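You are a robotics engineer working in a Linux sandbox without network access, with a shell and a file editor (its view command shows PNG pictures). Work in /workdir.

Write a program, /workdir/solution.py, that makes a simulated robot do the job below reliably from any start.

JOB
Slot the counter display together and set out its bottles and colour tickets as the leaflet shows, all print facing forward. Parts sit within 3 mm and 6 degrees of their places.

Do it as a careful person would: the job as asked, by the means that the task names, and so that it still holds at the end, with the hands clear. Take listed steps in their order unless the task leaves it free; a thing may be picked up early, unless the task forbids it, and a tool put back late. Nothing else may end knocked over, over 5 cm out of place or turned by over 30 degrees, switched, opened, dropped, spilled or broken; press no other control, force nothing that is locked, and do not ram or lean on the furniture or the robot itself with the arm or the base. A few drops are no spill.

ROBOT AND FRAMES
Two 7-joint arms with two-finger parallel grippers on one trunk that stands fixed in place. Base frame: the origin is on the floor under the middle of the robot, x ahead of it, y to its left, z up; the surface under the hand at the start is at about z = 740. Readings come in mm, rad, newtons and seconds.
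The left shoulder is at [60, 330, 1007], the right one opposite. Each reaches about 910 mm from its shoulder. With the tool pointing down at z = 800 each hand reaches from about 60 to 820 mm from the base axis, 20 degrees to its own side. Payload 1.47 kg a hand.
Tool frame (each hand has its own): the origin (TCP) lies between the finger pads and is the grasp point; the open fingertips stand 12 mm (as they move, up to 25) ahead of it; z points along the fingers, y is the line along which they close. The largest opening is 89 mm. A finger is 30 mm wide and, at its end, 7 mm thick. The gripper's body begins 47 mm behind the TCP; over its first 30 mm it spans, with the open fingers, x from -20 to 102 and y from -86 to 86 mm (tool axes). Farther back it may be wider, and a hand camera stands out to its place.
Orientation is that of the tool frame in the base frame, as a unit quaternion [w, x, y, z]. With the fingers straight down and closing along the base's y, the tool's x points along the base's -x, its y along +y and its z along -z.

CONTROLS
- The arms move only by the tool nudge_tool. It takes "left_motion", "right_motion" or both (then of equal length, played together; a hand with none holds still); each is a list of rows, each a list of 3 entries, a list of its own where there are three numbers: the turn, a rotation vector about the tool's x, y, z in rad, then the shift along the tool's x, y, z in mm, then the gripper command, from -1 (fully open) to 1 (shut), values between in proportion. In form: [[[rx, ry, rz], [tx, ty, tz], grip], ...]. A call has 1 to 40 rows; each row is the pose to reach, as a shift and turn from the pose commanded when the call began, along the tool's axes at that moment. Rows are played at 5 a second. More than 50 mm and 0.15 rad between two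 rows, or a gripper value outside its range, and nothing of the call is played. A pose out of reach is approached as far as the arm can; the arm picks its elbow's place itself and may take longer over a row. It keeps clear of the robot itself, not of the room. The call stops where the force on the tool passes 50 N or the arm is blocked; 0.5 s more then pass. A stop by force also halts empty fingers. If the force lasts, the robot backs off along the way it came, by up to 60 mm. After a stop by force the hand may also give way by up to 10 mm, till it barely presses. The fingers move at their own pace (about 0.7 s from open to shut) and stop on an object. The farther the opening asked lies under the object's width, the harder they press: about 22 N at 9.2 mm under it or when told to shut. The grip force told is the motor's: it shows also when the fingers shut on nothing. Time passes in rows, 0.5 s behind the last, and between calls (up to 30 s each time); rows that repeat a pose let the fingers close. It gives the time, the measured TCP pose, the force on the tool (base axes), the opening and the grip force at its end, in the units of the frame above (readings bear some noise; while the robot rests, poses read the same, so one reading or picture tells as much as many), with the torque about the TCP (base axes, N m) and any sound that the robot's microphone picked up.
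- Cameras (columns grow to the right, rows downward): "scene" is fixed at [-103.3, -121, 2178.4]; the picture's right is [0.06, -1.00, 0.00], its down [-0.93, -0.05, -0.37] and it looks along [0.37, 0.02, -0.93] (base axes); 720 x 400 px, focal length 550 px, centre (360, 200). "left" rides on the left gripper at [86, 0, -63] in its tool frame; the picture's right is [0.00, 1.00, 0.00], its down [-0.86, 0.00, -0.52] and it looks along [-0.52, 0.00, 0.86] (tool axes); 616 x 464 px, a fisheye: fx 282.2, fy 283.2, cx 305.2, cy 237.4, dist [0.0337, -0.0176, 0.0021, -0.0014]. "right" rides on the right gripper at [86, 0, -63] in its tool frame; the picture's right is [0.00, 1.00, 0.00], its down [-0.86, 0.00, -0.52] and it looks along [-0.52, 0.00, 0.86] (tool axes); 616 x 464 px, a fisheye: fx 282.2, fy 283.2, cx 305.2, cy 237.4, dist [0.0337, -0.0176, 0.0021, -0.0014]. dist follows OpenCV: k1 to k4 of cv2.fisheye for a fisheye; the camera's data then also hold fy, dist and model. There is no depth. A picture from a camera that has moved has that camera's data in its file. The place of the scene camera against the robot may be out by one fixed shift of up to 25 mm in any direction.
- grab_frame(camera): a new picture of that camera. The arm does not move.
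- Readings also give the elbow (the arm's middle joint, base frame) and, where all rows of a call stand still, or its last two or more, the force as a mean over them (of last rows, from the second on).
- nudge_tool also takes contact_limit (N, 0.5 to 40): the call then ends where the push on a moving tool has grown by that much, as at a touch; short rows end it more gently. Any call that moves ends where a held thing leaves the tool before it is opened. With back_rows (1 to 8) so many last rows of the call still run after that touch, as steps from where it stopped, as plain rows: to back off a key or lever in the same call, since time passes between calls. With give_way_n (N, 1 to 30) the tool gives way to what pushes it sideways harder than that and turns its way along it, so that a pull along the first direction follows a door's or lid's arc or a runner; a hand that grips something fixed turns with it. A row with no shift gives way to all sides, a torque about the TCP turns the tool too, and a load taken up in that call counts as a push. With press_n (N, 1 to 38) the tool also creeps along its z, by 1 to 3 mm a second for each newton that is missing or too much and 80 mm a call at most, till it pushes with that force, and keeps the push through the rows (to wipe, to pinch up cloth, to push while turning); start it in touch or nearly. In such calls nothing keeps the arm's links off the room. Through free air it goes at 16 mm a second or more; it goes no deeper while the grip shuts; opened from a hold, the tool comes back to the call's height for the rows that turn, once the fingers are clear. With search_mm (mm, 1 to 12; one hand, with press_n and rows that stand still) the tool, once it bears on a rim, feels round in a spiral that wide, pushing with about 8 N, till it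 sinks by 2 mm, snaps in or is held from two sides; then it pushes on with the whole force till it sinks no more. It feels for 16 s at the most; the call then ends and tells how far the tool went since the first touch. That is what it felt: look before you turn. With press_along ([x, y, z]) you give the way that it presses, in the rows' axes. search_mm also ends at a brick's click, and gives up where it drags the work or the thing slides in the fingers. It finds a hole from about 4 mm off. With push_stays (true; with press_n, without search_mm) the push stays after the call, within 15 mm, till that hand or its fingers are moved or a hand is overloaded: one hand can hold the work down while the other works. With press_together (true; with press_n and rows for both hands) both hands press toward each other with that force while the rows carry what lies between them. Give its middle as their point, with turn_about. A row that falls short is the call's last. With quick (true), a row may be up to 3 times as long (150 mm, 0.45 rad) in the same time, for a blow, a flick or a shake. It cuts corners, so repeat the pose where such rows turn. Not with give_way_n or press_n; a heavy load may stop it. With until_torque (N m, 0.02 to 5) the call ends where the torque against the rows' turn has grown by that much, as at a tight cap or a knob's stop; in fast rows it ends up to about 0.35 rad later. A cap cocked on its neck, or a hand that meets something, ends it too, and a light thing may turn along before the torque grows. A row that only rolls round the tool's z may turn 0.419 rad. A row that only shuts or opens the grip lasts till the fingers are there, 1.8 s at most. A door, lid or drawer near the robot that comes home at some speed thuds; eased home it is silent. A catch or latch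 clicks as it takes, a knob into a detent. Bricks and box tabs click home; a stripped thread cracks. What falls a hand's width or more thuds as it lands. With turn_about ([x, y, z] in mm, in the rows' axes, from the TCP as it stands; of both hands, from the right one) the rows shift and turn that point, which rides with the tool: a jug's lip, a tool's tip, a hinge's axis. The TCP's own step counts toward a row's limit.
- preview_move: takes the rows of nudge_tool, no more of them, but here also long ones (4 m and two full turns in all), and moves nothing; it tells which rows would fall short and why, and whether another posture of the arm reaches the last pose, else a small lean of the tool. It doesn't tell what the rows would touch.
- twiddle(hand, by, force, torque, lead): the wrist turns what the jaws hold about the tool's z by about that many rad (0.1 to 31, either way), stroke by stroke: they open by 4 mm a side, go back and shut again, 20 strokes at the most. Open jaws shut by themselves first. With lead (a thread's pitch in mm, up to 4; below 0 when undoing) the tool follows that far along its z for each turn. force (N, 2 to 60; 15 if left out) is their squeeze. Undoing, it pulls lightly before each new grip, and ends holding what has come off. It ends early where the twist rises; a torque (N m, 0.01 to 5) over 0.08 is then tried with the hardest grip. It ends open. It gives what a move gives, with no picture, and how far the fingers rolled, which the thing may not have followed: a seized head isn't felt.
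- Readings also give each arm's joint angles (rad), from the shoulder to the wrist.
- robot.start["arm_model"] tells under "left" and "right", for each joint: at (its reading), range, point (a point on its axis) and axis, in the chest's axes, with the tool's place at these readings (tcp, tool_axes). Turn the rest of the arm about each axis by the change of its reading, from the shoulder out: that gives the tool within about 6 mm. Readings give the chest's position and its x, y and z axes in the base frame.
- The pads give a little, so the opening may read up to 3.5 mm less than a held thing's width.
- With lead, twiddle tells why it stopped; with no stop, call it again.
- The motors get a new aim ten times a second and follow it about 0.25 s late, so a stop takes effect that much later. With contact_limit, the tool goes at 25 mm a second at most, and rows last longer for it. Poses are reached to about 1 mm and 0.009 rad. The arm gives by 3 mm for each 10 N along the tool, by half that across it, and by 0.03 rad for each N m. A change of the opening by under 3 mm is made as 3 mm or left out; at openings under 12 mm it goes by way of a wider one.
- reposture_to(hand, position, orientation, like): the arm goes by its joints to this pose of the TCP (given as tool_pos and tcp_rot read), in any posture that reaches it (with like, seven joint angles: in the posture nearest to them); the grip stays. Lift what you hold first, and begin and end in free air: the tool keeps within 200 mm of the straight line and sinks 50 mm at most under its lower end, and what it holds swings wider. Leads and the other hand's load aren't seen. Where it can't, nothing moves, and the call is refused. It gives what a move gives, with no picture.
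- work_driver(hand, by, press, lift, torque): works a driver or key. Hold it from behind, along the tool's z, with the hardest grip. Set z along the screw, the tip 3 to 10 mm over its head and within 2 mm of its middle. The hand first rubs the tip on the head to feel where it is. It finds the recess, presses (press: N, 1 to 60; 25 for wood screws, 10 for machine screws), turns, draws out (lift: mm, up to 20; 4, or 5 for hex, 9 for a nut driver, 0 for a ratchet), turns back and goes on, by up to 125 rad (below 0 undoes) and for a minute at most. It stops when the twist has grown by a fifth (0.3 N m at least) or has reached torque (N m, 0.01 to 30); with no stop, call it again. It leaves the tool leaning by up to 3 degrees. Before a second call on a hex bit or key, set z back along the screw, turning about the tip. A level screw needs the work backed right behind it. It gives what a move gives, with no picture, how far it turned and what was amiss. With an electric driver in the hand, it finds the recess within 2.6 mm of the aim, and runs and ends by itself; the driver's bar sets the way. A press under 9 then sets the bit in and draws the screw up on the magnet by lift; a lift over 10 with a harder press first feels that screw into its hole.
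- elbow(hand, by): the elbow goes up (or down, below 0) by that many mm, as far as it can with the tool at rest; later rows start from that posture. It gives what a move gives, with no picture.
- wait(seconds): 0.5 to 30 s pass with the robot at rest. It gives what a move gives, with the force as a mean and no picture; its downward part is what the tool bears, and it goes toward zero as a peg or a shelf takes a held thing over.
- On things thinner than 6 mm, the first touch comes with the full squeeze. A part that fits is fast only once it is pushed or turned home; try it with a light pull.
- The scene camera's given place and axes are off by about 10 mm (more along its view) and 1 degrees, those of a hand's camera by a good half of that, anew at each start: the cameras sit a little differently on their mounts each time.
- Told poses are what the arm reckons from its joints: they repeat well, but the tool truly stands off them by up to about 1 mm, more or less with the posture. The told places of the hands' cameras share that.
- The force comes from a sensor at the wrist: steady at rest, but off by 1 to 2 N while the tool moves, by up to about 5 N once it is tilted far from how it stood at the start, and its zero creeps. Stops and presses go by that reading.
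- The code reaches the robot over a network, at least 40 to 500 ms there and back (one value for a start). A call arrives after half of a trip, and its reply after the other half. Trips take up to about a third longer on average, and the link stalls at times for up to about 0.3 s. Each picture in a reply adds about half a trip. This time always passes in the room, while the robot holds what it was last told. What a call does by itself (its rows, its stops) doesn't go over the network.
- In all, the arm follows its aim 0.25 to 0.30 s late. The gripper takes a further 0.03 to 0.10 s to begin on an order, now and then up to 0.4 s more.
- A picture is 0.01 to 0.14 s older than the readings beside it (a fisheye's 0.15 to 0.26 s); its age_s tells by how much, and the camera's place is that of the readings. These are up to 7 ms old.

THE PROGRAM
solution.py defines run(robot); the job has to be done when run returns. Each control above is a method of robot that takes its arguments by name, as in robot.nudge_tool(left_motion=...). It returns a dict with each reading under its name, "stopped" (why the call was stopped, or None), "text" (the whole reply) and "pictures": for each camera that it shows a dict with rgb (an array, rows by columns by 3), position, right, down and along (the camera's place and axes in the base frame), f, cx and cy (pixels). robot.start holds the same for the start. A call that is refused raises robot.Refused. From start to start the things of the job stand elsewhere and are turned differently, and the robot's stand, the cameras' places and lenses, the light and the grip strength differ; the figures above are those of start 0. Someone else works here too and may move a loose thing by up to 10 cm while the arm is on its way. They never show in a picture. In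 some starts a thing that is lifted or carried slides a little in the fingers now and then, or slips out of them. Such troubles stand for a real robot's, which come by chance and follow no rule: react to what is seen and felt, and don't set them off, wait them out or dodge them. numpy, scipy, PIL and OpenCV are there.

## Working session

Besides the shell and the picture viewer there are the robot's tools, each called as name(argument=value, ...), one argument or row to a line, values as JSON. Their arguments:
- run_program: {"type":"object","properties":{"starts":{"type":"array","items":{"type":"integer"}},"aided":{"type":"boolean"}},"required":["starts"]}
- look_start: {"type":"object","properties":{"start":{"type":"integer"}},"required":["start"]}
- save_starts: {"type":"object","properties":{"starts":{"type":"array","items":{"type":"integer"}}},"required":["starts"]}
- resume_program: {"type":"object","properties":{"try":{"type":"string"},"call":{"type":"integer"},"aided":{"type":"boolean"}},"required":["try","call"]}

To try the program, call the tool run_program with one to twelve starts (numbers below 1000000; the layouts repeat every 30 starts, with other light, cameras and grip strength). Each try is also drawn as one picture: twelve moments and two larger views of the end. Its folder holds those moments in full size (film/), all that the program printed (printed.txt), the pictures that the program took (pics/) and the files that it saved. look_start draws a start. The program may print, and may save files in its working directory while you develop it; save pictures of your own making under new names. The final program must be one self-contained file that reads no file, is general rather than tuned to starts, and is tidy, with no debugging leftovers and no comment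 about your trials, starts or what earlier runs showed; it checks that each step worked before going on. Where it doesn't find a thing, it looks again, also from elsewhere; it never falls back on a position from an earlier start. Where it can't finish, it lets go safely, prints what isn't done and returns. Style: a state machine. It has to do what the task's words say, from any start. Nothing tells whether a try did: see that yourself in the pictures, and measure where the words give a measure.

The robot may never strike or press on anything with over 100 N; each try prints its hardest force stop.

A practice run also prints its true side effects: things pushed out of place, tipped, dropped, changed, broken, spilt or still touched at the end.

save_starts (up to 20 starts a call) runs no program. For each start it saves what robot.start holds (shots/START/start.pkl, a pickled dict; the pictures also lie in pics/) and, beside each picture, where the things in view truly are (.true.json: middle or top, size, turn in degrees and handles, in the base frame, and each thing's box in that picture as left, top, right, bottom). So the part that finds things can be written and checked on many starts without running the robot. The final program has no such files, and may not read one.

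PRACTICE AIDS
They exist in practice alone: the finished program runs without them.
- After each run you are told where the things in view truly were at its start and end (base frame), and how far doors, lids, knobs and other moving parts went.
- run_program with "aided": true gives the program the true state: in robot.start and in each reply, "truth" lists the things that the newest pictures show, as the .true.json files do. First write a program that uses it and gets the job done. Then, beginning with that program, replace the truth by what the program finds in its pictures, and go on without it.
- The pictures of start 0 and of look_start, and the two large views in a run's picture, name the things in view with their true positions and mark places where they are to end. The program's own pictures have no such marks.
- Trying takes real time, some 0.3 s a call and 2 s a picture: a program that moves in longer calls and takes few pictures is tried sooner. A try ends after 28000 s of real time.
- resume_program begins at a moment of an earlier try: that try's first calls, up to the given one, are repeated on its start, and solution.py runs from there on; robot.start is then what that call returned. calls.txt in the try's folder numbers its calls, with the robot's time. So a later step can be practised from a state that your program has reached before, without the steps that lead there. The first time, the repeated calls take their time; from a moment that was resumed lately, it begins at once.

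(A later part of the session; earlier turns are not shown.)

```bash
cd /workdir; sed -n 660,890p src/e_job.py; cat src/dev.py
```

```text
            taker.set_fingers(0)
        DEV.note('received', met, apart(taker.pose, pose), taker.read('opening'), grasp.width, taker.read('wrist_force'))  #DEV
        if abs(taker.read('opening') - grasp.width + 1) > 3.5:
            taker.set_fingers(grasp.opening)
            taker.feel(hover, 8, 4)
            raise Trouble(f'the {taker.name} hand did not get hold of the {thing.name}')
        giver.load, taker.load, taker.grip, taker.width, self.grasp = None, thing, grasp.grip, taker.read('opening'), grasp
        giver.set_fingers(giver.width + 10)
        giver.feel(backed(giver.aim, retreat), 5, 5)
        self.go_home(giver)
        return self.carry

    def carry(self):
        """Brings the thing over its place, if possible so high that it may slide in the fingers on the way."""
        arm, place = self.grasp.arm, self.place
        if self.grasp.spin is None:
            return self.present
        self.target = place.goal(self.base) @ turn('z', self.grasp.spin)
        for arm.sag in (SAG, SAG / 2, 0):
            hover = perch(arm, self.target @ arm.grip, place.depth + 18 + arm.sag, self.obstacles(), None, 9)
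            if hover is not None and self.travel(arm, hover):
                return self.align
        raise Trouble(f'there is no way to the place of the {place.thing.name}')

    def measure_held(self, views):
        """Fits the thing in the fingers, where it may have slid, together with its takers."""
        arm, thing = self.grasp.arm, self.place.thing
        pads, wide = arm.pose @ shift(0, 0, tip_length(arm.width) - 10), min(self.place.tries, 2)
        sideways = around(min(8 * self.place.tries - 4, 20), 4)
        up, doubt = square_to(pads[:3, 1], UP), SLIDING + self.grasp.odd * np.eye(6)[3] * .04
        slides = [raised(pads, -drop, up) @ shift(x, 0, 0) @ turn('y', angle) @ turn('x', roll) @ inverse(pads) @ thing.pose
                  for x in sideways for drop in range(-4 * wide, 37, 4) for angle in around(9 * wide, 3)
                  for roll in around(5 * self.grasp.odd, 5)]
        seeds = likeliest(views, thing, np.array(slides), 3, self.solids(thing), 2)
        before = thing.pose  #DEV
        share = self.best_fit(thing, views, [(thing.pose, FIRM, thing.pose)] + [(seed, doubt, pads) for seed in seeds], self.anchors())
        DEV.fitted(self, 'held', views, [thing, self.base, *self.place.takers], share, before)  #DEV
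        return share

    def align(self):
        """The free hand looks at the thing and its place, from other sides at each try."""
        arm, place, thing, watcher = self.grasp.arm, self.place, self.place.thing, self.other(self.grasp.arm)
        focus, small = carried(self.target, (0, 0, place.depth + 22)), thing.kind in ('bottle', 'ticket')
        azimuths = [(-40,) if small else (-72, -20), (-60, -5), (-85, -35)][(place.tries - 1) % 3]
        distance = {'panel': 240, 'bottle': 240, 'ticket': 180}.get(thing.kind, 280)
        views = [view for azimuth in azimuths for view in self.look(watcher, focus, azimuth * watcher.side, 36, distance, screens=self.solids(thing))]
        views += self.snap(arm) if thing.kind not in ('panel', 'strip') or len(views) < 2 else []
        if self.measure_held(views) < .35:
            thing.pose = arm.pose @ inverse(arm.grip)
            if place.tries % 3 == 1:
                raise Trouble(f'the {thing.name} is not seen in the fingers')
        before = thing.pose
        if thing.astray:
            self.orient(thing, views)
        arm.grip, arm.sag = inverse(thing.pose) @ arm.pose, 0
        self.target = place.goal(self.base) @ turn('z', self.grasp.spin)
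        seated = self.target @ arm.grip
        if apart(before, thing.pose)[1] > 45 or place.final and (arm.strain(seated) == np.inf or clearance(arm.boxes(seated), self.obstacles()) < -4):
            return self.put_back
        return self.insert

    def stand(self):
        """Where the held thing's foot is from its seat."""
        return self.place.thing.pose[:3, 3] - self.target[:3, 3]

    def aside(self):
        """The held thing's offset from its seat: a shift in x and y, and a turn in degrees."""
        return np.array([*self.stand()[:2], wrapped(heading(self.place.thing.pose) - heading(self.target))])

    def lower(self, offset, height, force, step):
        """Steers the held thing's foot to an offset and a height over its seat. Returns whether it met something."""
        arm = self.grasp.arm
        axes = (turn('z', offset[2]) @ self.target @ arm.grip)[:3, :3]
        lever = axes @ arm.asked_axes.T @ (arm.pose - self.place.thing.pose)[:3, 3]
        met = arm.feel(frame(self.target[:3, 3] + [*offset[:2], height] + lever, axes), force, step)
        DEV.lowered(self, height, offset, met)  #DEV
        return met

    def wriggle(self, offset):
        """Finds the way on for a thing that has caught on an edge. Returns the offset that lets it pass.

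        Across a narrow gap it is rubbed to and fro; where the torque tells that one end has caught, it swings about the other.
        """
        caught = self.stand()[2]
        ways = min(self.place.stages, key=lambda stage: abs(stage[0] - caught))[1]
        for probe in probes(ways):
            there = offset + (*probe, 0)
            if probe.any() and ways == 'x':
                self.lower(self.aside(), caught - .7, 6, 1)
                end = np.clip((self.grasp.arm.read('ft_torque')[0] - self.idle_torque) / .15, -1, 1)
                DEV.note('  low end', round(end, 1))  #DEV
                self.lower(there - (0, 0, np.degrees(end * probe[0] / SIDE)), caught - .7, 4, .4)
                there = np.where((True, False, True), self.aside(), offset)
            elif probe.any():
                self.lower((*self.stand()[:2], offset[2]), caught + 1.8, 5, 2)
                self.lower(there, caught + 1.2, 5, 2)
            if not self.lower(there, caught - 3.5, 2.5 if probe.any() else 4, .9) or self.stand()[2] < max(SEAT_PLAY, caught - 2):
                return there
        raise Trouble(f'the {self.place.thing.name} does not go in')

    def insert(self):
        """Feels the thing down into its seat."""
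        arm, place, offset = self.grasp.arm, self.place, np.zeros(3)
        if arm.feel(arm.eased(raised(self.target @ arm.grip, place.depth + 14)), 3, 4):
            raise Trouble(f'the {place.thing.name} met something over its place')
        arm.settle(raised(self.target @ arm.grip, place.depth + 9))
        marks, self.idle_torque = [(place.depth + 5, 2)], arm.read('ft_torque')[0]
        for height, _ in [*place.stages, (0, '')]:
            marks += [(height + 2, 2.5), (height - 2.5, .9)]
        for height, step in marks:
            while height < self.stand()[2] - .5 and self.lower(offset, height, 2.5, step):
                if self.stand()[2] < SEAT_PLAY or not place.stages:
                    return self.release
                offset = self.wriggle(offset)
        if not self.lower(offset, -9, 2.5, .9):
            raise Trouble(f'nothing bears the {place.thing.name}')
        return self.release

    def release(self):
        """Lets go; a long thing could have turned in the fingers, so a picture has to show both its ends down."""
        arm, place, thing = self.grasp.arm, self.place, self.place.thing
        if place.entry:
            aside = carried(inverse(self.base.pose @ place.seat), thing.pose[:3, 3])[1]
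            if abs(aside) > 1:
                arm.feel(shift(*self.base.pose[:3, 1] * -aside) @ arm.aim, 3, 1)
        if thing.kind in ('panel', 'strip', 'tier') and self.measure_held(self.snap(self.other(arm))) > .45:
            ends = thing.shape.points[thing.shape.points[:, 2] < 13]
            if (carried(inverse(self.target) @ thing.pose, ends) - ends)[:, 2].max() > 5:
                arm.grip = inverse(thing.pose) @ arm.pose
                raise Trouble(f'the {thing.name} is not down in its seat')
        thing.pose, others, here = self.target, self.obstacles(), arm.aim
        room = [(min(1.5, clearance(arm.boxes(shift(-back, 0, 0) @ here, arm.width + more), others)) - back / 9, more, back)
                for more in (5.5, 8) + (11,) * (thing.kind != 'tier') for back in (0, 1.5)]
        _, more, back = max(room)
        arm.load, thing.astray, here = None, False, shift(-back, 0, 0) @ here
        arm.set_fingers(arm.width + more, here)
        return self.withdraw

    def withdraw(self):
        arm = self.grasp.arm
        here = arm.aim
        arm.feel(raised(here, 16), 6, 4)
        hover = perch(arm, here, 45, self.obstacles(), None, 10)
        if hover is None or arm.feel(arm.eased(raised(here, 34)), 6, 5) or arm.feel(hover, 6, 5):
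            self.rise(arm)
        return self.inspect

    def inspect(self):
        """Checks that the thing stays where it belongs."""
        place, thing, views = self.place, self.place.thing, self.snap(*self.arms)
        heights = np.array([raised(self.target, height) for height in np.arange(0, place.depth + 4, 3)])
        seeds = likeliest(views, thing, heights, 2.5, self.solids(thing), 1)
        options = [(self.target, SEATED.get(thing.kind, FIRM), self.target)] + [(seed, LOOSE, seed) for seed in seeds]
        share = self.best_fit(thing, views, options, self.anchors()) if place.final else self.confirm(thing, views)
        DEV.fitted(self, 'inspect', views, [thing, self.base, *place.takers], share, self.target)  #DEV
        DEV.note('misfit', *np.round(place.misfit(self.base), 2))  #DEV
        if share < .35:
            thing.lose()
        for arm in self.arms:
            arm.snags = []
        return self.choose

    # ---- states: trouble and the end

    def recover(self):
        """Gets the hands into free air, and goes on from what is then in them."""
        if self.room is None or self.place is None:
            return self.raise_arms
        for arm in self.arms:
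            if arm.load and not arm.holds():
                arm.load.lose()
                arm.load = None
                arm.set_fingers(arm.width + 8)
            self.rise(arm)
        if self.grasp and self.grasp.arm.load:
            if self.place.tries % 3 == 0 and self.place.final:
                return self.put_back
            self.place.tries += 1
            return self.carry if self.place.tries <= MOST_TRIES else self.stop
        for arm in self.arms:
            self.go_home(arm)
        return self.choose

    def put_back(self):
        """Gets a new grip on a thing that will not go in: where it came from or, if it had fallen, with the other hand."""
        thing = self.place.thing
        self.grasp.spin = None if thing.astray else 0
        if not thing.astray:
            self.place = Place(thing, inverse(self.base.pose) @ self.origin, HOLDER_STAGES.get(thing.kind, []))
        return self.carry

    def review(self):
        """Looks the whole display over, and once more takes up what is not as it should be."""
        self.reviews += 1
        views = self.tour(self.left, [((-20, 20, 60), -25, 40, 300)]) + self.tour(self.right, [((-20, -20, 60), 25, 40, 300)])
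        DEV.review(self, views)  #DEV
        self.recheck(self.things, views)
        if self.reviews > 1 or all(thing.done for thing in self.things):
            return self.stop
        for place in self.places:
            place.revive()
        return self.choose

    def stop(self):
        """Sets down what is still held, takes the hands away and tells how the job stands."""
        for arm in self.arms:
            try:
                if arm.load:
                    arm.feel(raised(arm.pose, -150), 3, 4)
                    arm.load = None
                    arm.set_fingers(arm.width + 10)
                    self.rise(arm)
                self.go_home(arm)
            except Trouble as trouble:
                print(f'trouble: {trouble}')
        undone = [thing.name for thing in self.things if not thing.done]
        print('not done: ' + ', '.join(undone) if undone else 'the display is complete')
        DEV.finish(self)  #DEV
        return None


def run(robot):
    job = Job(robot)
    job.run(job.raise_arms)


import pickle, time
class Dev:
    def __init__(s):
        s.f=None; s.n=0; s.clock=0; s.calls=0; s.truth=[]; s.k=0; s.t0=time.time(); s.job=None; s.save=True; s.snaps={}
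    def note(s,*a):
        if s.f is None: s.f=open('log.txt','w'); s.c=open('calls.log','w')
        print(f'{s.clock:4.0f} #{s.calls}',*[str(x).replace('np.float64','') for x in a],file=s.f,flush=True)
    def call(s,control,args,r):
        s.calls+=1; s.clock=r.get('clock',s.clock)
        if s.f is None: s.note('begin')
        if r.get('truth') is not None and control=='grab_frame': s.truth=r['truth'] if not isinstance(r['truth'],dict) else r['truth'].get('things',[])
        if control=='grab_frame':
            s.n+=1; s.last_pic=r['pictures'][args['camera']]
            return
        h=args.get('hand') or ('left' if 'left_motion' in args else 'right')
        if control!='wait': print(s.calls,s.clock,control,h,len(args.get(h+'_motion',[])),args.get('contact_limit'),r[h+'_tool_pos'],r[h+'_joint angles'],r[h+'_elbow'],'F',r[h+'_wrist_force'],r[h+'_ft_torque'],r[h+'_opening'],r['stopped'],file=s.c,flush=True)
        if r['stopped'] and 'as much as was asked' not in r['stopped']: s.note('STOP',r['stopped'][:100])
        for line in r['text'].split('\n'):
            if 'sound' in line or 'thud' in line or 'click' in line: s.note('SOUND',line)
    def state(s,job,state):
        s.job=job
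        if s.save and job.room is not None: s.snapshot(job,state)
        if state.__name__ in('approach','search','recover','back_off','survey','review','stop','put_back','present','receive','make_way'): s.note('==',state.__name__,job.place.thing.name if job.place else '','real',round(time.time()-s.t0))
    def snapshot(s,job,state):
        p,g=job.place,job.grasp
        d=dict(state=state.__name__,n=s.n,k=s.k,calls=s.calls,things={t.name:{k:v for k,v in vars(t).items() if k!='shape'} for t in [job.base,*job.things]},tries=[q.tries for q in job.places],put_off=[(q.put_off,q.revived) for q in job.places],wanted=job.wanted and job.places.index(job.wanted),
               arms=[dict({k:v for k,v in vars(a).items() if k not in('link','camera','load','model','chest','shoulder')},load=a.load and a.load.name,camera=vars(a.camera)) for a in job.arms],
               place=None if p is None else job.places.index(p) if p in job.places else dict(vars(p),thing=p.thing.name,takers=()),
               grasp=g and dict(vars(g),arm=g.arm.name),job={k:v for k,v in vars(job).items() if isinstance(v,(int,float,bool,np.ndarray))})
        s.snaps[s.calls]=d
        with open('states.pkl','ab') as f: pickle.dump(d,f)
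    def restore(s,job,d):
        by={t.name:t for t in [job.base,*job.things]}
        for n,v in d['things'].items(): vars(by[n]).update({k:x for k,x in v.items() if k!='last_place'})
        for q,n in zip(job.places,d['tries']): q.tries=n
        for q,n in zip(job.places,d.get('put_off',())): q.put_off,q.revived=n
        job.wanted=job.places[d['wanted']] if d.get('wanted') is not None else job.places[d['place']] if isinstance(d['place'],int) else None
        for a,v in zip(job.arms,d['arms']):
            v=dict(v); vars(a.camera).update(v.pop('camera')); v.pop('rest',0); v['load']=by.get(v['load']); vars(a).update(v)
        p=d['place']
        if isinstance(p,int): job.place=job.places[p]
        elif p: job.place=Place(by[p['thing']],p['seat'],p['stages']); vars(job.place).update(dict(p,thing=by[p['thing']]))
        if d['grasp']: job.grasp=Grasp.__new__(Grasp); vars(job.grasp).update(dict(d['grasp'],arm=getattr(job,d['grasp']['arm'])))
        vars(job).update(d['job']); job.room=d['job'].get('room',job.base.pose); s.calls=d['calls']; return getattr(job,d['state'])
    def views(s,views):
        for k,v in enumerate(views): v.index=s.n-len(views)+k+1
    def true(s,thing):
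        key={'panel':'panel','bottle':thing.name.split()[0]+' dummy','tier':thing.colour,'ticket':'ticket'}.get(thing.kind) or thing.name.split()[-1 if 'rail' in thing.name else 0]
        c=carried(thing.pose,(0,0,thing.shape.height/2)); T=[t for t in s.truth if key in t['name']]
        if not T: return ''
        t=min(T,key=lambda t:np.linalg.norm(c-t['centre'])); return f"err {(c-t['centre']).round(1)} tilt {t['tilt']}"
    def where(s,job,thing):
        if thing.pose is None: return 'None'
        k=inverse(job.base.pose)@thing.pose
        return f"{k[:3,3].round(1)} r{np.degrees(unscrew(k)[3:]).round(1)} {s.true(thing)}"
    def found(s,job,thing,shares): s.note('found',thing.name,[float(x) for x in shares],s.where(job,thing))
    def dump(s,job,tag,views,things,extra=None):
        if not s.save: return
        s.k+=1
        d=dict(views=[dict(index=v.index,told=v.told,mount=v.camera.mount,balance=v.camera.balance,error=v.error,robot=v.robot_boxes,hand='left' if v.camera is job.left.camera else 'right') for v in views],
               poses={t.name:t.pose for t in [job.base,*job.things]},things=[t.name for t in things],extra=extra,reading={k:v for k,v in job.link.reading.items() if k not in('pictures','truth','text')})
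        pickle.dump(d,open(f'f{s.k:03d}_{tag}.pkl','wb'))
    def calibrated(s,job,share,close,wide):
        s.note('cal',round(share,2),len(close),len(wide),job.base.pose[:3,3].round(2),(unscrew(job.base.pose)[3:]*1e3).round(1),*[(unscrew(a.camera.mount)*[1,1,1,1e3,1e3,1e3]).round(1) for a in job.arms],'view err',np.array([unscrew(v.error)*[1,1,1,1e3,1e3,1e3] for v in close+wide]).std(0).round(2))
        s.dump(job,'survey',close+wide,[job.base]+[t for t in job.things if t.pose is not None])
    def fitted(s,job,tag,views,things,share,before):
        t=things[0]; s.dump(job,tag,views,things,before)
        d=unscrew(inverse(before)@t.pose)
        s.note(f'f{s.k}',tag,len(views),round(share,2),'moved',d[:3].round(1),np.degrees(d[3:]).round(1),s.where(job,t) if tag!='held' else s.true(t),*[f'{o.name[0]}:{np.degrees(unscrew(o.pose)[3]):.1f}' for o in things[1:] if o.kind=='panel'])
    def plan(s,job,g,goal,grasps):
        t=job.place.thing; s.note('plan',t.name,grasps.index(g),round(g.cost,1),g.arm.name,g.grip[:3,3].round(),round(heading(g.taking(t))),g.spin is not None and round(heading(g.giving(goal))),g.width,'odd'*bool(g.odd),'lean',round(apart(attitude(heading(g.grip)),g.grip)[1]),g.tilt)
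    def relays(s,best):
        for c,ch in best[:1]: s.note('relay',[round(c,1) for c,_ in best],*[f"{g.arm.name[0]}({g.cost:.1f}) w{g.width:.0f} {g.grip[:3,3].round()} z{g.grip[:3,2].round(1)};" for g in ch])
        if not best: s.note('NOTE no relay')
    def review(s,job,views):
        s.dump(job,'review',views,[t for t in job.things if t.pose is not None]); out=[]
        for t in job.things:
            if t.pose is not None:
                p=t.pose; h,c=fit(views,{t:LOOSE/2},job.solids,(4,2.5,2))[t]; out.append(f"{t.name}:{h/max(c,1):.2f}/{c}/{job.place_of(t).misfit(job.base)[0]:.1f}"); t.pose=p
        s.note(f'review f{s.k}',*out)
    def lowered(s,job,height,offset,met):
        arm=job.grasp.arm; d=unscrew(inverse(job.target)@job.place.thing.pose)
        if met or height<0: s.note('  low',round(height,1),offset.round(1),'MET' if met else '',job.stand().round(1),(d[3:]*1e3).round())
    def finish(s,job):
        s.note('END',[t.name for t in job.things if not t.done],'troubles',job.troubles,'pics',s.n,'real',round(time.time()-s.t0),'MB',__import__('resource').getrusage(0).ru_maxrss//1024)
DEV=Dev(); np.set_printoptions(suppress=True,linewidth=250)
RESUME=None
def resumed(robot):
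    import base64,zlib
    d=pickle.loads(zlib.decompress(base64.b64decode(RESUME)))
    robot.start.setdefault('arm_model',d['arm_model']); robot.start['pictures']={h:{'rgb':np.random.randint(150,170,(40,40,3))} for h in('left','right')}
    job=Job(robot); first=DEV.restore(job,d); return job,first
```

```bash
cd /workdir; cat w/lg.sh; for n in 128 134; do echo "#### $n"; bash w/lg.sh 022_$n | grep -v "== search\|SOUND\|left the fingers" | cut -c1-150 | tail -45; done
```

```text
#!/bin/bash
# brief log: only odd things
python3 - "$@" <<'P'
import sys,re,glob
run=sys.argv[1]; d=run if '/' in run else sorted(glob.glob('/workdir/runs/%s*start%s'%tuple(run.split('_'))))[0]
L=open(d+'/log.txt').read().split('\n'); cur=''; low=0; last=None; rep=0
def out(s):
    global last,rep
    k=re.sub(r'^\s*\d+ #\d+ ','',s)
    if k==last: rep+=1; return
    if rep: print(f'    (x{rep} more)'); rep=0
    last=k; print(s[:175])
for l in L:
    w=l.split()
    if len(w)<3: continue
    k=w[2]
    if k=='low':
        if 'MET' in l: low+=1
        continue
    if k=='==' :
        if low>4: out(f'     [{cur}: {low} contacts]')
        low=0
        if w[3]=='approach': cur=' '.join(w[4:-2])
        if w[3] in('search','put_back'): out(l)
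        continue
    if k=='found':
        sh=[float(x) for x in re.search(r'\[(.*?)\]',l).group(1).split(',') if x.strip()] or [0]
        e=re.search(r'err \[(.*?)\]',l)
        if max(sh)<.55 or (e and 'ticket' not in l and max(abs(float(x)) for x in e.group(1).split())>2.5): out(l)
    elif re.match(r'f\d+',k):
        e=re.search(r'err \[(.*?)\]',l); m=re.search(r'moved \[(.*?)\] \[(.*?)\]',l)
        mv=max(abs(float(x)) for x in m.group(1).split()); rt=max(abs(float(x)) for x in m.group(2).split())
        if float(w[5])<.4 or (e and 'ticket' not in cur and max(abs(float(x)) for x in e.group(1).split())>2.5) or mv>4 or rt>3: out(l.replace(' moved',' '+cur+' mv'))
    elif k=='misfit':
        if float(w[3])>2 or float(w[4])>2.5: out(l+' '+cur)
    elif k in('TROUBLE','STOP','END','SOUND','NOTE'): out(l)
P
#### 128
1086 #523 STOP stopped in row 1 (left hand): the force on the tool passed its limit at 52 N (the readings are from 
1086 #523 NOTE back off front sign
1360 #668 STOP stopped in row 4 (left hand): the held thing left the tool; the commanded pose is now the measured o
1630 #792 NOTE harness drop tall blue bottle 11 19 [  22. -120.  128.]
1889 #922 f64 inspect 2 0.86 tall blue bottle mv [ 0.9  0.4 -0.2] [0.2 0.1 0. ] [-189.5 -400.9  -18.2] r[  0.3  -0.  -90. ] err [-0.6 -2.6 -0.1] tilt 
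2115 #1042 NOTE harness drop small black bottle 10 15 [ -70. -188.   94.]
2371 #1157 NOTE harness drop small white bottle 24 43 [-37. -54. 338.]
2480 #1192 NOTE back off small white bottle
2599 #1227 NOTE back off small white bottle
2716 #1261 NOTE back off small white bottle
2834 #1297 NOTE back off small white bottle
2899 #1325 NOTE no relay
2899 #1325 NOTE no grasp small white bottle
2899 #1325 NOTE no relay
2899 #1325 NOTE no grasp small white bottle
2899 #1325 NOTE no relay
2899 #1325 NOTE no grasp small white bottle
2985 #1347 NOTE no relay
2985 #1347 NOTE no grasp small white bottle
2985 #1347 NOTE no relay
2985 #1347 NOTE no grasp small white bottle
3136 #1386 NOTE harness drop amber ticket 3 9 [-173.  -33.   62.]
3211 #1418 found amber ticket [-0.77] [-174.6  -34.1  -17.7] r[ 0.9  0.1 -0.4] 
3285 #1449 NOTE harness drop blue ticket 3 8 [-172.   97.   60.]
3355 #1479 found blue ticket [-0.82] [-172.3   92.9  -16.9] r[-3.   0.5 -1.8] 
3453 #1520 NOTE harness drop white ticket 3 10 [-173.  -97.   61.]
3554 #1570 found white ticket [0.2, 0.34, 0.41, 0.36, -0.49] None
3597 #1586 f103 hover 1 0.2 white ticket mv [-0.   0.1 -0.1] [ 0.1 -0.7  0. ] [-84.5 -25.9  -4.1] r[ 0.1 -7.5  0.9] 
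3713 #1636 f106 hover 1 0.44 white ticket mv [0.5 1.  0.1] [ 0.  -5.4 -0.5] [-84.1 -25.7   0.1] r[  0.1 -13.2   0.4] 
3721 #1640 NOTE back off white ticket
3793 #1673 found white ticket [0.29, 0.42, 0.52, -0.48] None
     [black ticket: 9 contacts]
4016 #1791 TROUBLE the amber ticket does not go in
     [amber ticket: 15 contacts]
4072 #1824 TROUBLE the amber ticket does not go in
     [amber ticket: 12 contacts]
4137 #1868 TROUBLE the amber ticket does not go in
     [amber ticket: 14 contacts]
4188 #1901 TROUBLE the amber ticket does not go in
     [amber ticket: 12 contacts]
4249 #1939 TROUBLE the amber ticket does not go in
     [amber ticket: 14 contacts]
4315 #1983 TROUBLE the amber ticket does not go in
     [amber ticket: 13 contacts]
4365 #2011 END ['small white bottle', 'amber ticket', 'blue ticket', 'white ticket'] troubles 17 pics 279 real 8552 MB 395
#### 134
 980 #518 NOTE harness drop tall white bottle 11 20 [  -1. -201.  114.]
1403 #713 NOTE harness drop small blue bottle 5 14 [-162. -150.   88.]
1524 #779 NOTE harness drop small black bottle 7 17 [ -78. -339.   99.]
1596 #812 NOTE no relay
1596 #812 NOTE no grasp small blue bottle
1767 #887 NOTE no relay
1767 #887 NOTE no grasp small blue bottle
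1767 #887 NOTE no relay
1767 #887 NOTE no grasp small blue bottle
1843 #908 NOTE no relay
1843 #908 NOTE no grasp small blue bottle
1843 #908 NOTE no relay
1843 #908 NOTE no grasp small blue bottle
1938 #937 NOTE no relay
1938 #937 NOTE no grasp small blue bottle
1938 #937 NOTE no relay
1938 #937 NOTE no grasp small blue bottle
2062 #978 NOTE harness drop amber ticket 4 9 [-155.  -10.   57.]
2141 #1014 found amber ticket [-0.71] [-173.1  -32.7  -18.3] r[-0.8 -0.8  0.7] 
2346 #1125 NOTE harness drop black ticket 5 11 [-137.  -11.   64.]
2423 #1160 found black ticket [0.24, -0.73] [-154.1   43.1   -7.3] r[ 73.4 -71.6  68.9] 
     [amber ticket: 5 contacts]
2867 #1398 END ['small blue bottle'] troubles 5 pics 211 real 5559 MB 346
```

```bash
cd /workdir; for n in 127 135; do echo "#### $n"; bash w/lg.sh 022_$n | grep -v "== search\|SOUND\|left the fingers" | cut -c1-150 | tail -32; done; cat w/h3.py; cat w/h_live.py; cat w/st.py
```

```text
#### 127
1901 #1086 found small white bottle [0.6, 0.21, 0.4, 0.42, 0.47, 0.55, 0.56, 0.58, 0.06] [ -45.8 -362.1  -18.5] r[-0.  0.  0.] err [ 69.6 -41.   35.6]
1935 #1089 f68 hover 1 0.12 small white bottle mv [-1.5 -4.1  0.5] [ 0.1  0.  -0. ] [ -47.3 -366.2  -18.1] r[ 0.1  0.1 -0. ] err [ 68.1 -45.2  36. ] t
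1980 #1115 found small white bottle [0.0, 0.11, 0.0, 0.0, 0.0, 0.1, 0.0, 0.57, 0.06] [233.5 226.   -9.9] r[-68.5  70.1  68.2] err [ 262.1  199.5 -100.
2154 #1186 f76 hover 1 0.16 small white bottle mv [-0.2  3.2 36.2] [ 2.  -0.1 -0. ] [231.2 262.3  -9.8] r[-67.   71.   66.7] err [ 261.5  235.7 -100. 
2190 #1206 found small white bottle [0.49, 0.47, 0.42, 0.42, 0.38, 0.62, 0.5, 0.35, 0.53, 0.06] [  38.2 -661.1   -9.7] r[-85.4  58.9  83.5] err [  48.
2225 #1209 f78 hover 1 0.19 small white bottle mv [-1.4  3.  59.9] [174.4  -0.2   3.9] [  14.1 -606.2   -9.7] r[ 50.2  80.8 -49. ] err [  66.  -575.6 
2265 #1227 found small white bottle [0.38, 0.24, 0.28, 0.36, 0.27, 0.41, 0.43, 0.37, 0.06] None
2378 #1264 found small white bottle [0.39, 0.35, 0.35, 0.29, 0.48, 0.39, 0.47, 0.41, 0.06] None
2440 #1284 found small white bottle [0.0, 0.0, 0.38, 0.0, 0.48, 0.49, 0.48, 0.5, -0.45] None
2487 #1295 found small white bottle [0.54, 0.55, 0.47, 0.25, 0.31, 0.3, 0.47, 0.45, -0.5] [-74.7  69.9  -0.1] r[-0.  0.  0.] err [-47.   -9.1 -38. ] t
2526 #1300 f84 hover 1 0.17 small white bottle mv [-1.2 -3.   0.1] [0.1 0.  0. ] [-75.9  66.9  -0.1] r[ 0.   0.1 -0. ] err [-48.2 -12.1 -37.9] tilt 0
2577 #1331 found small white bottle [0.3, 0.38, 0.31, 0.31, 0.62, 0.56, 0.52, 0.41, -0.42] [ 116.1 -322.2   -1.6] r[ 70.8  67.9 -71.1] err [ 142.4 -29
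2620 #1337 f86 hover 1 0.07 small white bottle mv [ 1.1 -2.3 -2.2] [ 1.3 -0.2  0. ] [ 114.  -319.9   -2.7] r[ 71.6  67.2 -72.1] err [ 139.1 -294.5  -9
2671 #1361 found small white bottle [0.42, 0.34, 0.32, 0.61, 0.44, 0.39, 0.3, 0.33, 0.52, 0.06] [-44.7 502.2 -25.9] r[-0. -0.  0.] err [-17.7 423.2 -6
2706 #1364 f88 hover 1 0.0 small white bottle mv [-0.   0.  -0.1] [-0. -0. -0.] [-44.7 502.2 -26. ] r[-0. -0.  0.] err [-17.7 423.2 -63.9] tilt 0
2738 #1382 found small white bottle [0.62, 0.47, 0.48, 0.46, 0.46, 0.51, 0.43, 0.4, 0.31, 0.06] [-81.4  -0.4  -0.1] r[0.  0.1 0. ] err [-53.6 -27.5 -3
2779 #1389 f90 hover 1 0.25 small white bottle mv [ 1.5 -2.2  0. ] [-0.2 -0.1  0. ] [-79.9  -2.7  -0.1] r[-0.2 -0.   0. ] err [-52.2 -29.5 -38. ] tilt
2838 #1420 found small white bottle [0.34, 0.23, 0.41, 0.29, 0.45, 0.49, 0.37, 0.47, 0.32, -0.35] None
2893 #1435 found small white bottle [0.53, 0.49, 0.51, 0.57, 0.6, 0.4, 0.62, 0.36, 0.06] [-70.3   0.3  16. ] r[-75.2  65.4  75. ] err [-49.8  24.8 -74
2893 #1435 NOTE no grasp amber ticket
2893 #1435 NOTE no grasp blue ticket
2893 #1435 NOTE no grasp white ticket
2928 #1438 NOTE gone small white bottle 10 47
3002 #1493 NOTE harness drop amber ticket 4 9 [-155.  -10.   57.]
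3077 #1531 found amber ticket [-0.69] [-171.1  -19.2   -2.5] r[-88.6  -1.1   1.2] 
3177 #1589 NOTE harness drop blue ticket 5 16 [-192.   97.   88.]
3268 #1646 found blue ticket [-0.85] [-189.8   95.6  -17.9] r[-0.7 -0.   0.9] 
3347 #1710 f101 close 9 0.9 blue ticket mv [-0.1 -1.4  0.3] [-5.8 -0.2 -0.4] [-189.9   94.2  -17.6] r[-6.4 -0.2  0.5] 
     [amber ticket: 8 contacts]
3829 #1973 f112 held 3 0.36 blue ticket mv [ 0.2  1.2 -0.8] [ 0.  -0.  -0.1] 
     [blue ticket: 7 contacts]
3891 #2012 END ['small white bottle'] troubles 7 pics 260 real 7083 MB 473
#### 135
 652 #308 TROUBLE the header sign does not go in
     [header sign: 8 contacts]
     [header sign: 7 contacts]
1150 #555 NOTE harness drop tall amber bottle 7 28 [ -54. -400.  116.]
1325 #633 NOTE harness drop tall blue bottle 2 45 [ 101. -261.   44.]
1596 #776 TROUBLE the tall white bottle does not go in
     [tall white bottle: 19 contacts]
1706 #850 NOTE harness drop tall black bottle 7 13 [  -4. -157.  114.]
1850 #903 f55 close 9 0.82 tall black bottle mv [-0.4 -0.1 -0.4] [  0.    0.3 -34.8] [ -11.9 -190.6   16.6] r[ 71.9 -84.   70.4] err [ 0.3 -1.  -2.3] 
1914 #935 f58 inspect 2 0.83 tall black bottle mv [-0.1  0.3 -1.3] [-0.1  0.1  0. ] [ -10.3 -310.2  -19.3] r[ -0.2   0.  105. ] err [-0.5 -3.  -2.2] t
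2054 #1011 NOTE harness drop small blue bottle 7 15 [-157. -152.   99.]
2410 #1186 NOTE harness drop amber ticket 2 9 [-172.  -32.   43.]
2485 #1223 found amber ticket [-0.7] [-172.6  -32.5  -17.9] r[ 0.8 -1.4 -0.2] 
2626 #1290 NOTE harness drop white ticket 5 8 [-128.  -61.   51.]
2739 #1335 f87 hover 1 0.17 white ticket mv [-0.3  0.5 -0.4] [-0.  -3.3  0.2] [-84.3 -26.2  -8.4] r[ 0.  -8.1  0.2] 
2798 #1360 found white ticket [0.26, 0.19, 0.54, -0.42] None
2847 #1379 f90 hover 1 0.45 white ticket mv [-0.3  0.6 -0.4] [ 0.  -4.3 -0. ] [-84.5 -25.4  -6.4] r[-0.  -5.7 -0.2] 
2855 #1383 NOTE back off white ticket
     [amber ticket: 7 contacts]
3086 #1496 STOP stopped in row 4 (right hand): the held thing left the tool; the commanded pose is now the measured 
3154 #1529 found amber ticket [-0.82] [-174.6  -46.7   -0.6] r[89.6 -0.7  0.4] 
3216 #1556 f101 hover 1 0.53 white ticket mv [-0.2  0.9 -0.2] [ 0.  -3.1 -0.6] [-84.2 -25.5  -8.3] r[ 0.1 -4.  -0.3] 
3224 #1560 NOTE back off white ticket
3311 #1594 f103 hover 1 0.24 white ticket mv [-0.1  1.   0. ] [-0.  -0.3  0.2] [-84.2 -25.4  -7.9] r[ 0.1 -1.4  0.7] 
3319 #1598 NOTE back off white ticket
3425 #1638 f105 hover 1 0.22 white ticket mv [-0.1  0.9  0. ] [-0.1 -0.2  0.3] [-84.2 -25.3  -7.9] r[-0.  -0.9  0.4] 
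3433 #1642 NOTE back off white ticket
3692 #1758 NOTE back off white ticket
3786 #1796 f115 hover 1 0.39 white ticket mv [-0.1  0.5 -0.2] [ 0.  -2.  -0.3] [-84.1 -26.   -8.2] r[ 0.  -2.7  0.3] 
3794 #1800 NOTE back off white ticket
3894 #1839 NOTE back off white ticket
3990 #1877 END ['white ticket'] troubles 9 pics 264 real 6583 MB 370
def setup(job,rng):
    odds={'bottle':.35,'ticket':.5}
    harness(job,lambda j:rng.random()<odds.get(j.place.thing.kind,0),rng)
    choose=job.choose
    def limited():
        if DEV.clock>4000: return job.stop
        return choose()
    limited.__name__='choose'; job.choose=limited; job.review=job.stop

# ---- practice harness: lets a carried part fall, to practise the recovery
def harness(job, wanted, rng):
    carry=job.carry
    def dropping():
        arm,place=job.grasp.arm,job.place
        if job.grasp.spin is None or place.thing.astray or not place.final or place.thing.name in SEEN: return carry()
        SEEN.append(place.thing.name)
        if not wanted(job): return carry()
        target=place.goal(job.base)@turn('z',job.grasp.spin); arm.sag=SAG
        hover=perch(arm,target@arm.grip,place.depth+18+SAG,job.obstacles(),None,9)
        legs=hover is not None and arm.route(hover,job.surroundings(arm),arm.read('opening'))
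        if not legs:
            job.go_home(job.other(arm))
            legs=hover is not None and arm.route(hover,job.surroundings(arm),arm.read('opening'))
        if not legs: return carry()
        poses=[p for l in legs for p in l]; k=min(len(poses)-1,int(rng.integers(2,8)) if rng.random()<.6 else int(rng.uniform(.3,1)*len(poses))); j=max(0,k-4)
        if j: arm.follow([poses[:j]],job.surroundings(arm))
        here=arm.pose; rows=[unscrew(inverse(here)@p) for p in (poses+[poses[-1]]*3)[j:k+2]]
        DEV.note('NOTE harness drop',place.thing.name,k,len(poses),carried(inverse(job.room)@poses[k]@inverse(arm.grip),(0,0,0)).round())
        job.link.call('nudge_tool',**{arm.name+'_motion':[[r[3:].tolist(),r[:3].tolist(),float(1-2*(arm.width+16)/89) if j+n>=k else 1.] for n,r in enumerate(rows)]})
        arm.asked_axes=arm.pose[:3,:3]; place.thing.pose=arm.pose@inverse(arm.grip); arm.set_fingers(0)
        raise Trouble('harness: nothing fell')
    dropping.__name__='carry'; job.carry=dropping
SEEN=[]
def run(robot):
    job=Job(robot); rng=np.random.default_rng(int(abs(sum(robot.start['left_tool_pos']))*10))
    setup(job,rng)
    job.run(job.raise_arms)
"""restore a job offline at a call of a run"""
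from off import *
import resume,re,glob
np.set_printoptions(suppress=True,linewidth=220,precision=1)
def at(run,call,state=None):
    st=[s for s in resume.states(rd(run)) if s['calls']==call and (state is None or s['state']==state)][0]
    J,V,T,d=load(run,st['k']); S.DEV.restore(J,st)
    for arm in J.arms:
        L=[l for l in open(rd(run)+'/calls.log') if int(l.split()[0])<=call and l.split()[3]==arm.name][-1]
        a=re.findall(r'\[([^\]]*)\]',L); ang=np.array(eval(a[1])); tool=arm.chain(ang)[0]
        x,y,z,w=S.Rotation.from_matrix(tool[:3,:3]).as_quat()
        J.link.reading={**J.link.reading,arm.name+'_joint angles':ang,arm.name+'_tool_pos':eval(a[0]),arm.name+'_tcp_rot':[w,x,y,z]}
    return J
```

```bash
cd /workdir; for d in runs/01[6-9]*start* runs/02[0-2]*start*; do [ -f $d/log.txt ] || continue; a=$(grep "left the fingers" $d/log.txt | sed 's/ TROUBLE the / /; s/ left the fingers//' | awk '{t=$1; $1="";$2=""; printf "%s@%s;", $0, t}'); e=$(grep " END " $d/log.txt | cut -c1-110 | sed 's/troubles.*//; s/.*END//'); [ -n "$a" ] && echo "$(basename $d) $a => $e"; done; ls -d runs/01[6-9]*start* runs/02[0-2]*start* | wc -l
```

```text
016_start1   amber ticket@1587; =>  ['cream tier', 'tall black bottle', 'small amber bottle', 'small blue bottle', 'small white bott
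017_start35   left side panel@166; =>  ['left side panel', 'middle rail', 'rear rail', 'front sign', 'header sign', 'cream tier', 'gold
017_start38   cream tier@724; =>  ['cream tier', 'small amber bottle', 'small blue bottle', 'small white bottle', 'small black bot
017_start51   left side panel@176; =>  ['left side panel', 'middle rail', 'rear rail', 'front sign', 'header sign', 'cream tier', 'gold
017_start57   gold tier@844; =>  [] 
018_start60   left side panel@183;  right side panel@274; =>  ['left side panel', 'right side panel', 'middle rail', 'rear rail', 'front sign', 'header sign',
018_start62   left side panel@188;  right side panel@289; =>  ['left side panel', 'right side panel', 'middle rail', 'rear rail', 'front sign', 'header sign',
018_start64   left side panel@188;  right side panel@278; =>  ['left side panel', 'right side panel', 'middle rail', 'rear rail', 'front sign', 'header sign',
018_start66   left side panel@179; =>  ['left side panel', 'right side panel', 'middle rail', 'rear rail', 'front sign', 'header sign',
018_start67   right side panel@271; =>  ['right side panel', 'middle rail', 'rear rail', 'front sign', 'header sign', 'cream tier', 'gol
018_start69   middle rail@338;  rear rail@435;  header sign@532;  front sign@645; =>  ['middle rail', 'rear rail', 'front sign', 'header sign', 'cream tier', 'gold tier', 'tall amber
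018_start70   left side panel@194;  right side panel@291; =>  ['left side panel', 'right side panel', 'middle rail', 'rear rail', 'front sign', 'header sign',
018_start71   middle rail@366;  rear rail@456;  header sign@545;  cream tier@671;  gold tier@763; =>  ['middle rail', 'rear rail', 'front sign', 'header sign', 'cream tier', 'gold tier', 'tall amber
018_start72   left side panel@194;  right side panel@302; =>  ['left side panel', 'right side panel', 'middle rail', 'rear rail', 'front sign', 'header sign',
018_start73   left side panel@177;  right side panel@256; =>  ['left side panel', 'right side panel', 'middle rail', 'rear rail', 'front sign', 'header sign',
018_start74   tall amber bottle@885;  small amber bottle@1116;  small blue bottle@1188;  small white bottle@1267;  small black bottle@1362;  amber ticket@1459;  blue ticket@1558;  black ticket@1728; =>  ['tall amber bottle', 'small amber bottle', 'small blue bottle', 'small white bottle', 'small bl
018_start75   left side panel@203;  right side panel@313; =>  ['left side panel', 'right side panel', 'middle rail', 'rear rail', 'front sign', 'header sign',
019_start62   left side panel@188;  right side panel@493; =>  ['middle rail', 'rear rail', 'front sign', 'header sign', 'cream tier', 'gold tier', 'tall amber
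019_start70   left side panel@198; =>  ['middle rail', 'rear rail', 'front sign', 'header sign', 'cream tier', 'gold tier', 'tall amber
019_start73   left side panel@175;  right side panel@397; =>  ['middle rail', 'rear rail', 'front sign', 'header sign', 'cream tier', 'gold tier', 'tall amber
020_start100   middle rail@336;  tall amber bottle@719;  white ticket@1436; =>  ['middle rail', 'rear rail', 'front sign', 'tall amber bottle', 'white ticket'] 
020_start101   front sign@808; =>  ['front sign'] 
021_start112   amber ticket@1254;  blue ticket@1382; => 
021_start113   middle rail@309;  cream tier@877;  gold tier@1057; =>  ['gold tier', 'tall amber bottle', 'tall blue bottle', 'tall white bottle', 'tall black bottle',
021_start114   left side panel@214;  middle rail@1185;  rear rail@1365;  gold tier@3469; =>  ['rear rail', 'tall amber bottle', 'tall blue bottle', 'tall white bottle', 'tall black bottle'
021_start115   right side panel@279;  middle rail@648;  rear rail@1007;  cream tier@1546; =>  ['gold tier', 'tall amber bottle', 'tall blue bottle', 'tall white bottle', 'tall black bottle'
021_start116   tall blue bottle@936;  tall white bottle@1130;  tall black bottle@1240; => 
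021_start117   rear rail@444;  front sign@698;  cream tier@1152;  gold tier@1363; =>  ['tall amber bottle', 'tall blue bottle', 'tall white bottle', 'tall black bottle', 'small amber
021_start118   front sign@460;  cream tier@1069;  gold tier@1226; =>  ['tall amber bottle', 'tall blue bottle', 'tall white bottle', 'tall black bottle', 'small amber
021_start119   middle rail@344;  rear rail@468;  front sign@1154; =>  ['tall amber bottle', 'tall blue bottle', 'tall white bottle', 'tall black bottle', 'small ambe
021_start120   middle rail@329;  front sign@668;  cream tier@895;  gold tier@1105; =>  ['tall amber bottle', 'tall blue bottle', 'tall white bottle', 'tall black bottle', 'small amber
021_start121   tall blue bottle@886; => 
021_start122   left side panel@178;  header sign@808; =>  ['header sign', 'tall amber bottle', 'tall blue bottle', 'tall white bottle', 'tall black bottle
021_start123   tall amber bottle@901;  tall white bottle@1027; => 
022_start124   small amber bottle@1266;  white ticket@1875;  black ticket@2034;  black ticket@2380; =>  [] 
022_start125   header sign@441;  small black bottle@1754;  white ticket@2058; =>  ['header sign'] 
022_start126   tall white bottle@1025;  small blue bottle@1348;  small black bottle@1591;  amber ticket@1774;  blue ticket@1953;  white ticket@2122;  black ticket@2553;  amber ticket@2738;  amber ticket@3004; =>  ['amber ticket', 'blue ticket', 'white ticket', 'black ticket'] 
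022_start127   tall amber bottle@879;  tall white bottle@1114;  small amber bottle@1416;  small white bottle@1651;  small black bottle@1774;  amber ticket@3006;  blue ticket@3181; =>  ['small white bottle'] 
022_start128   left side panel@181;  front sign@995;  gold tier@1360;  tall blue bottle@1634;  small black bottle@2119;  small white bottle@2375;  amber ticket@3140;  blue ticket@3289;  white ticket@3457; =>  ['small white bottle', 'amber ticket', 'blue ticket', 'white ticket'] 
022_start129   gold tier@870;  tall amber bottle@1148; =>  ['tall amber bottle', 'tall blue bottle', 'tall white bottle', 'tall black bottle', 'small amber
022_start130   tall amber bottle@783;  tall white bottle@901;  tall black bottle@1033;  small blue bottle@1551;  amber ticket@2008;  white ticket@2217; =>  [] 
022_start131   tall blue bottle@1034;  small blue bottle@1453;  small black bottle@1676;  white ticket@2190;  black ticket@2359; =>  [] 
022_start132   tall black bottle@1056;  small white bottle@1426;  amber ticket@1891;  blue ticket@2035;  black ticket@2238; =>  ['tall black bottle', 'blue ticket', 'black ticket'] 
022_start133   tall amber bottle@894;  small white bottle@1468;  small amber bottle@1805;  blue ticket@2199; =>  [] 
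022_start134   tall white bottle@986;  small blue bottle@1407;  small black bottle@1529;  amber ticket@2066;  black ticket@2350; =>  ['small blue bottle'] 
022_start135   tall amber bottle@1154;  tall blue bottle@1330;  tall black bottle@1711;  small blue bottle@2058;  amber ticket@2414;  white ticket@2630;  amber ticket@3086; =>  ['white ticket'] 
69
```

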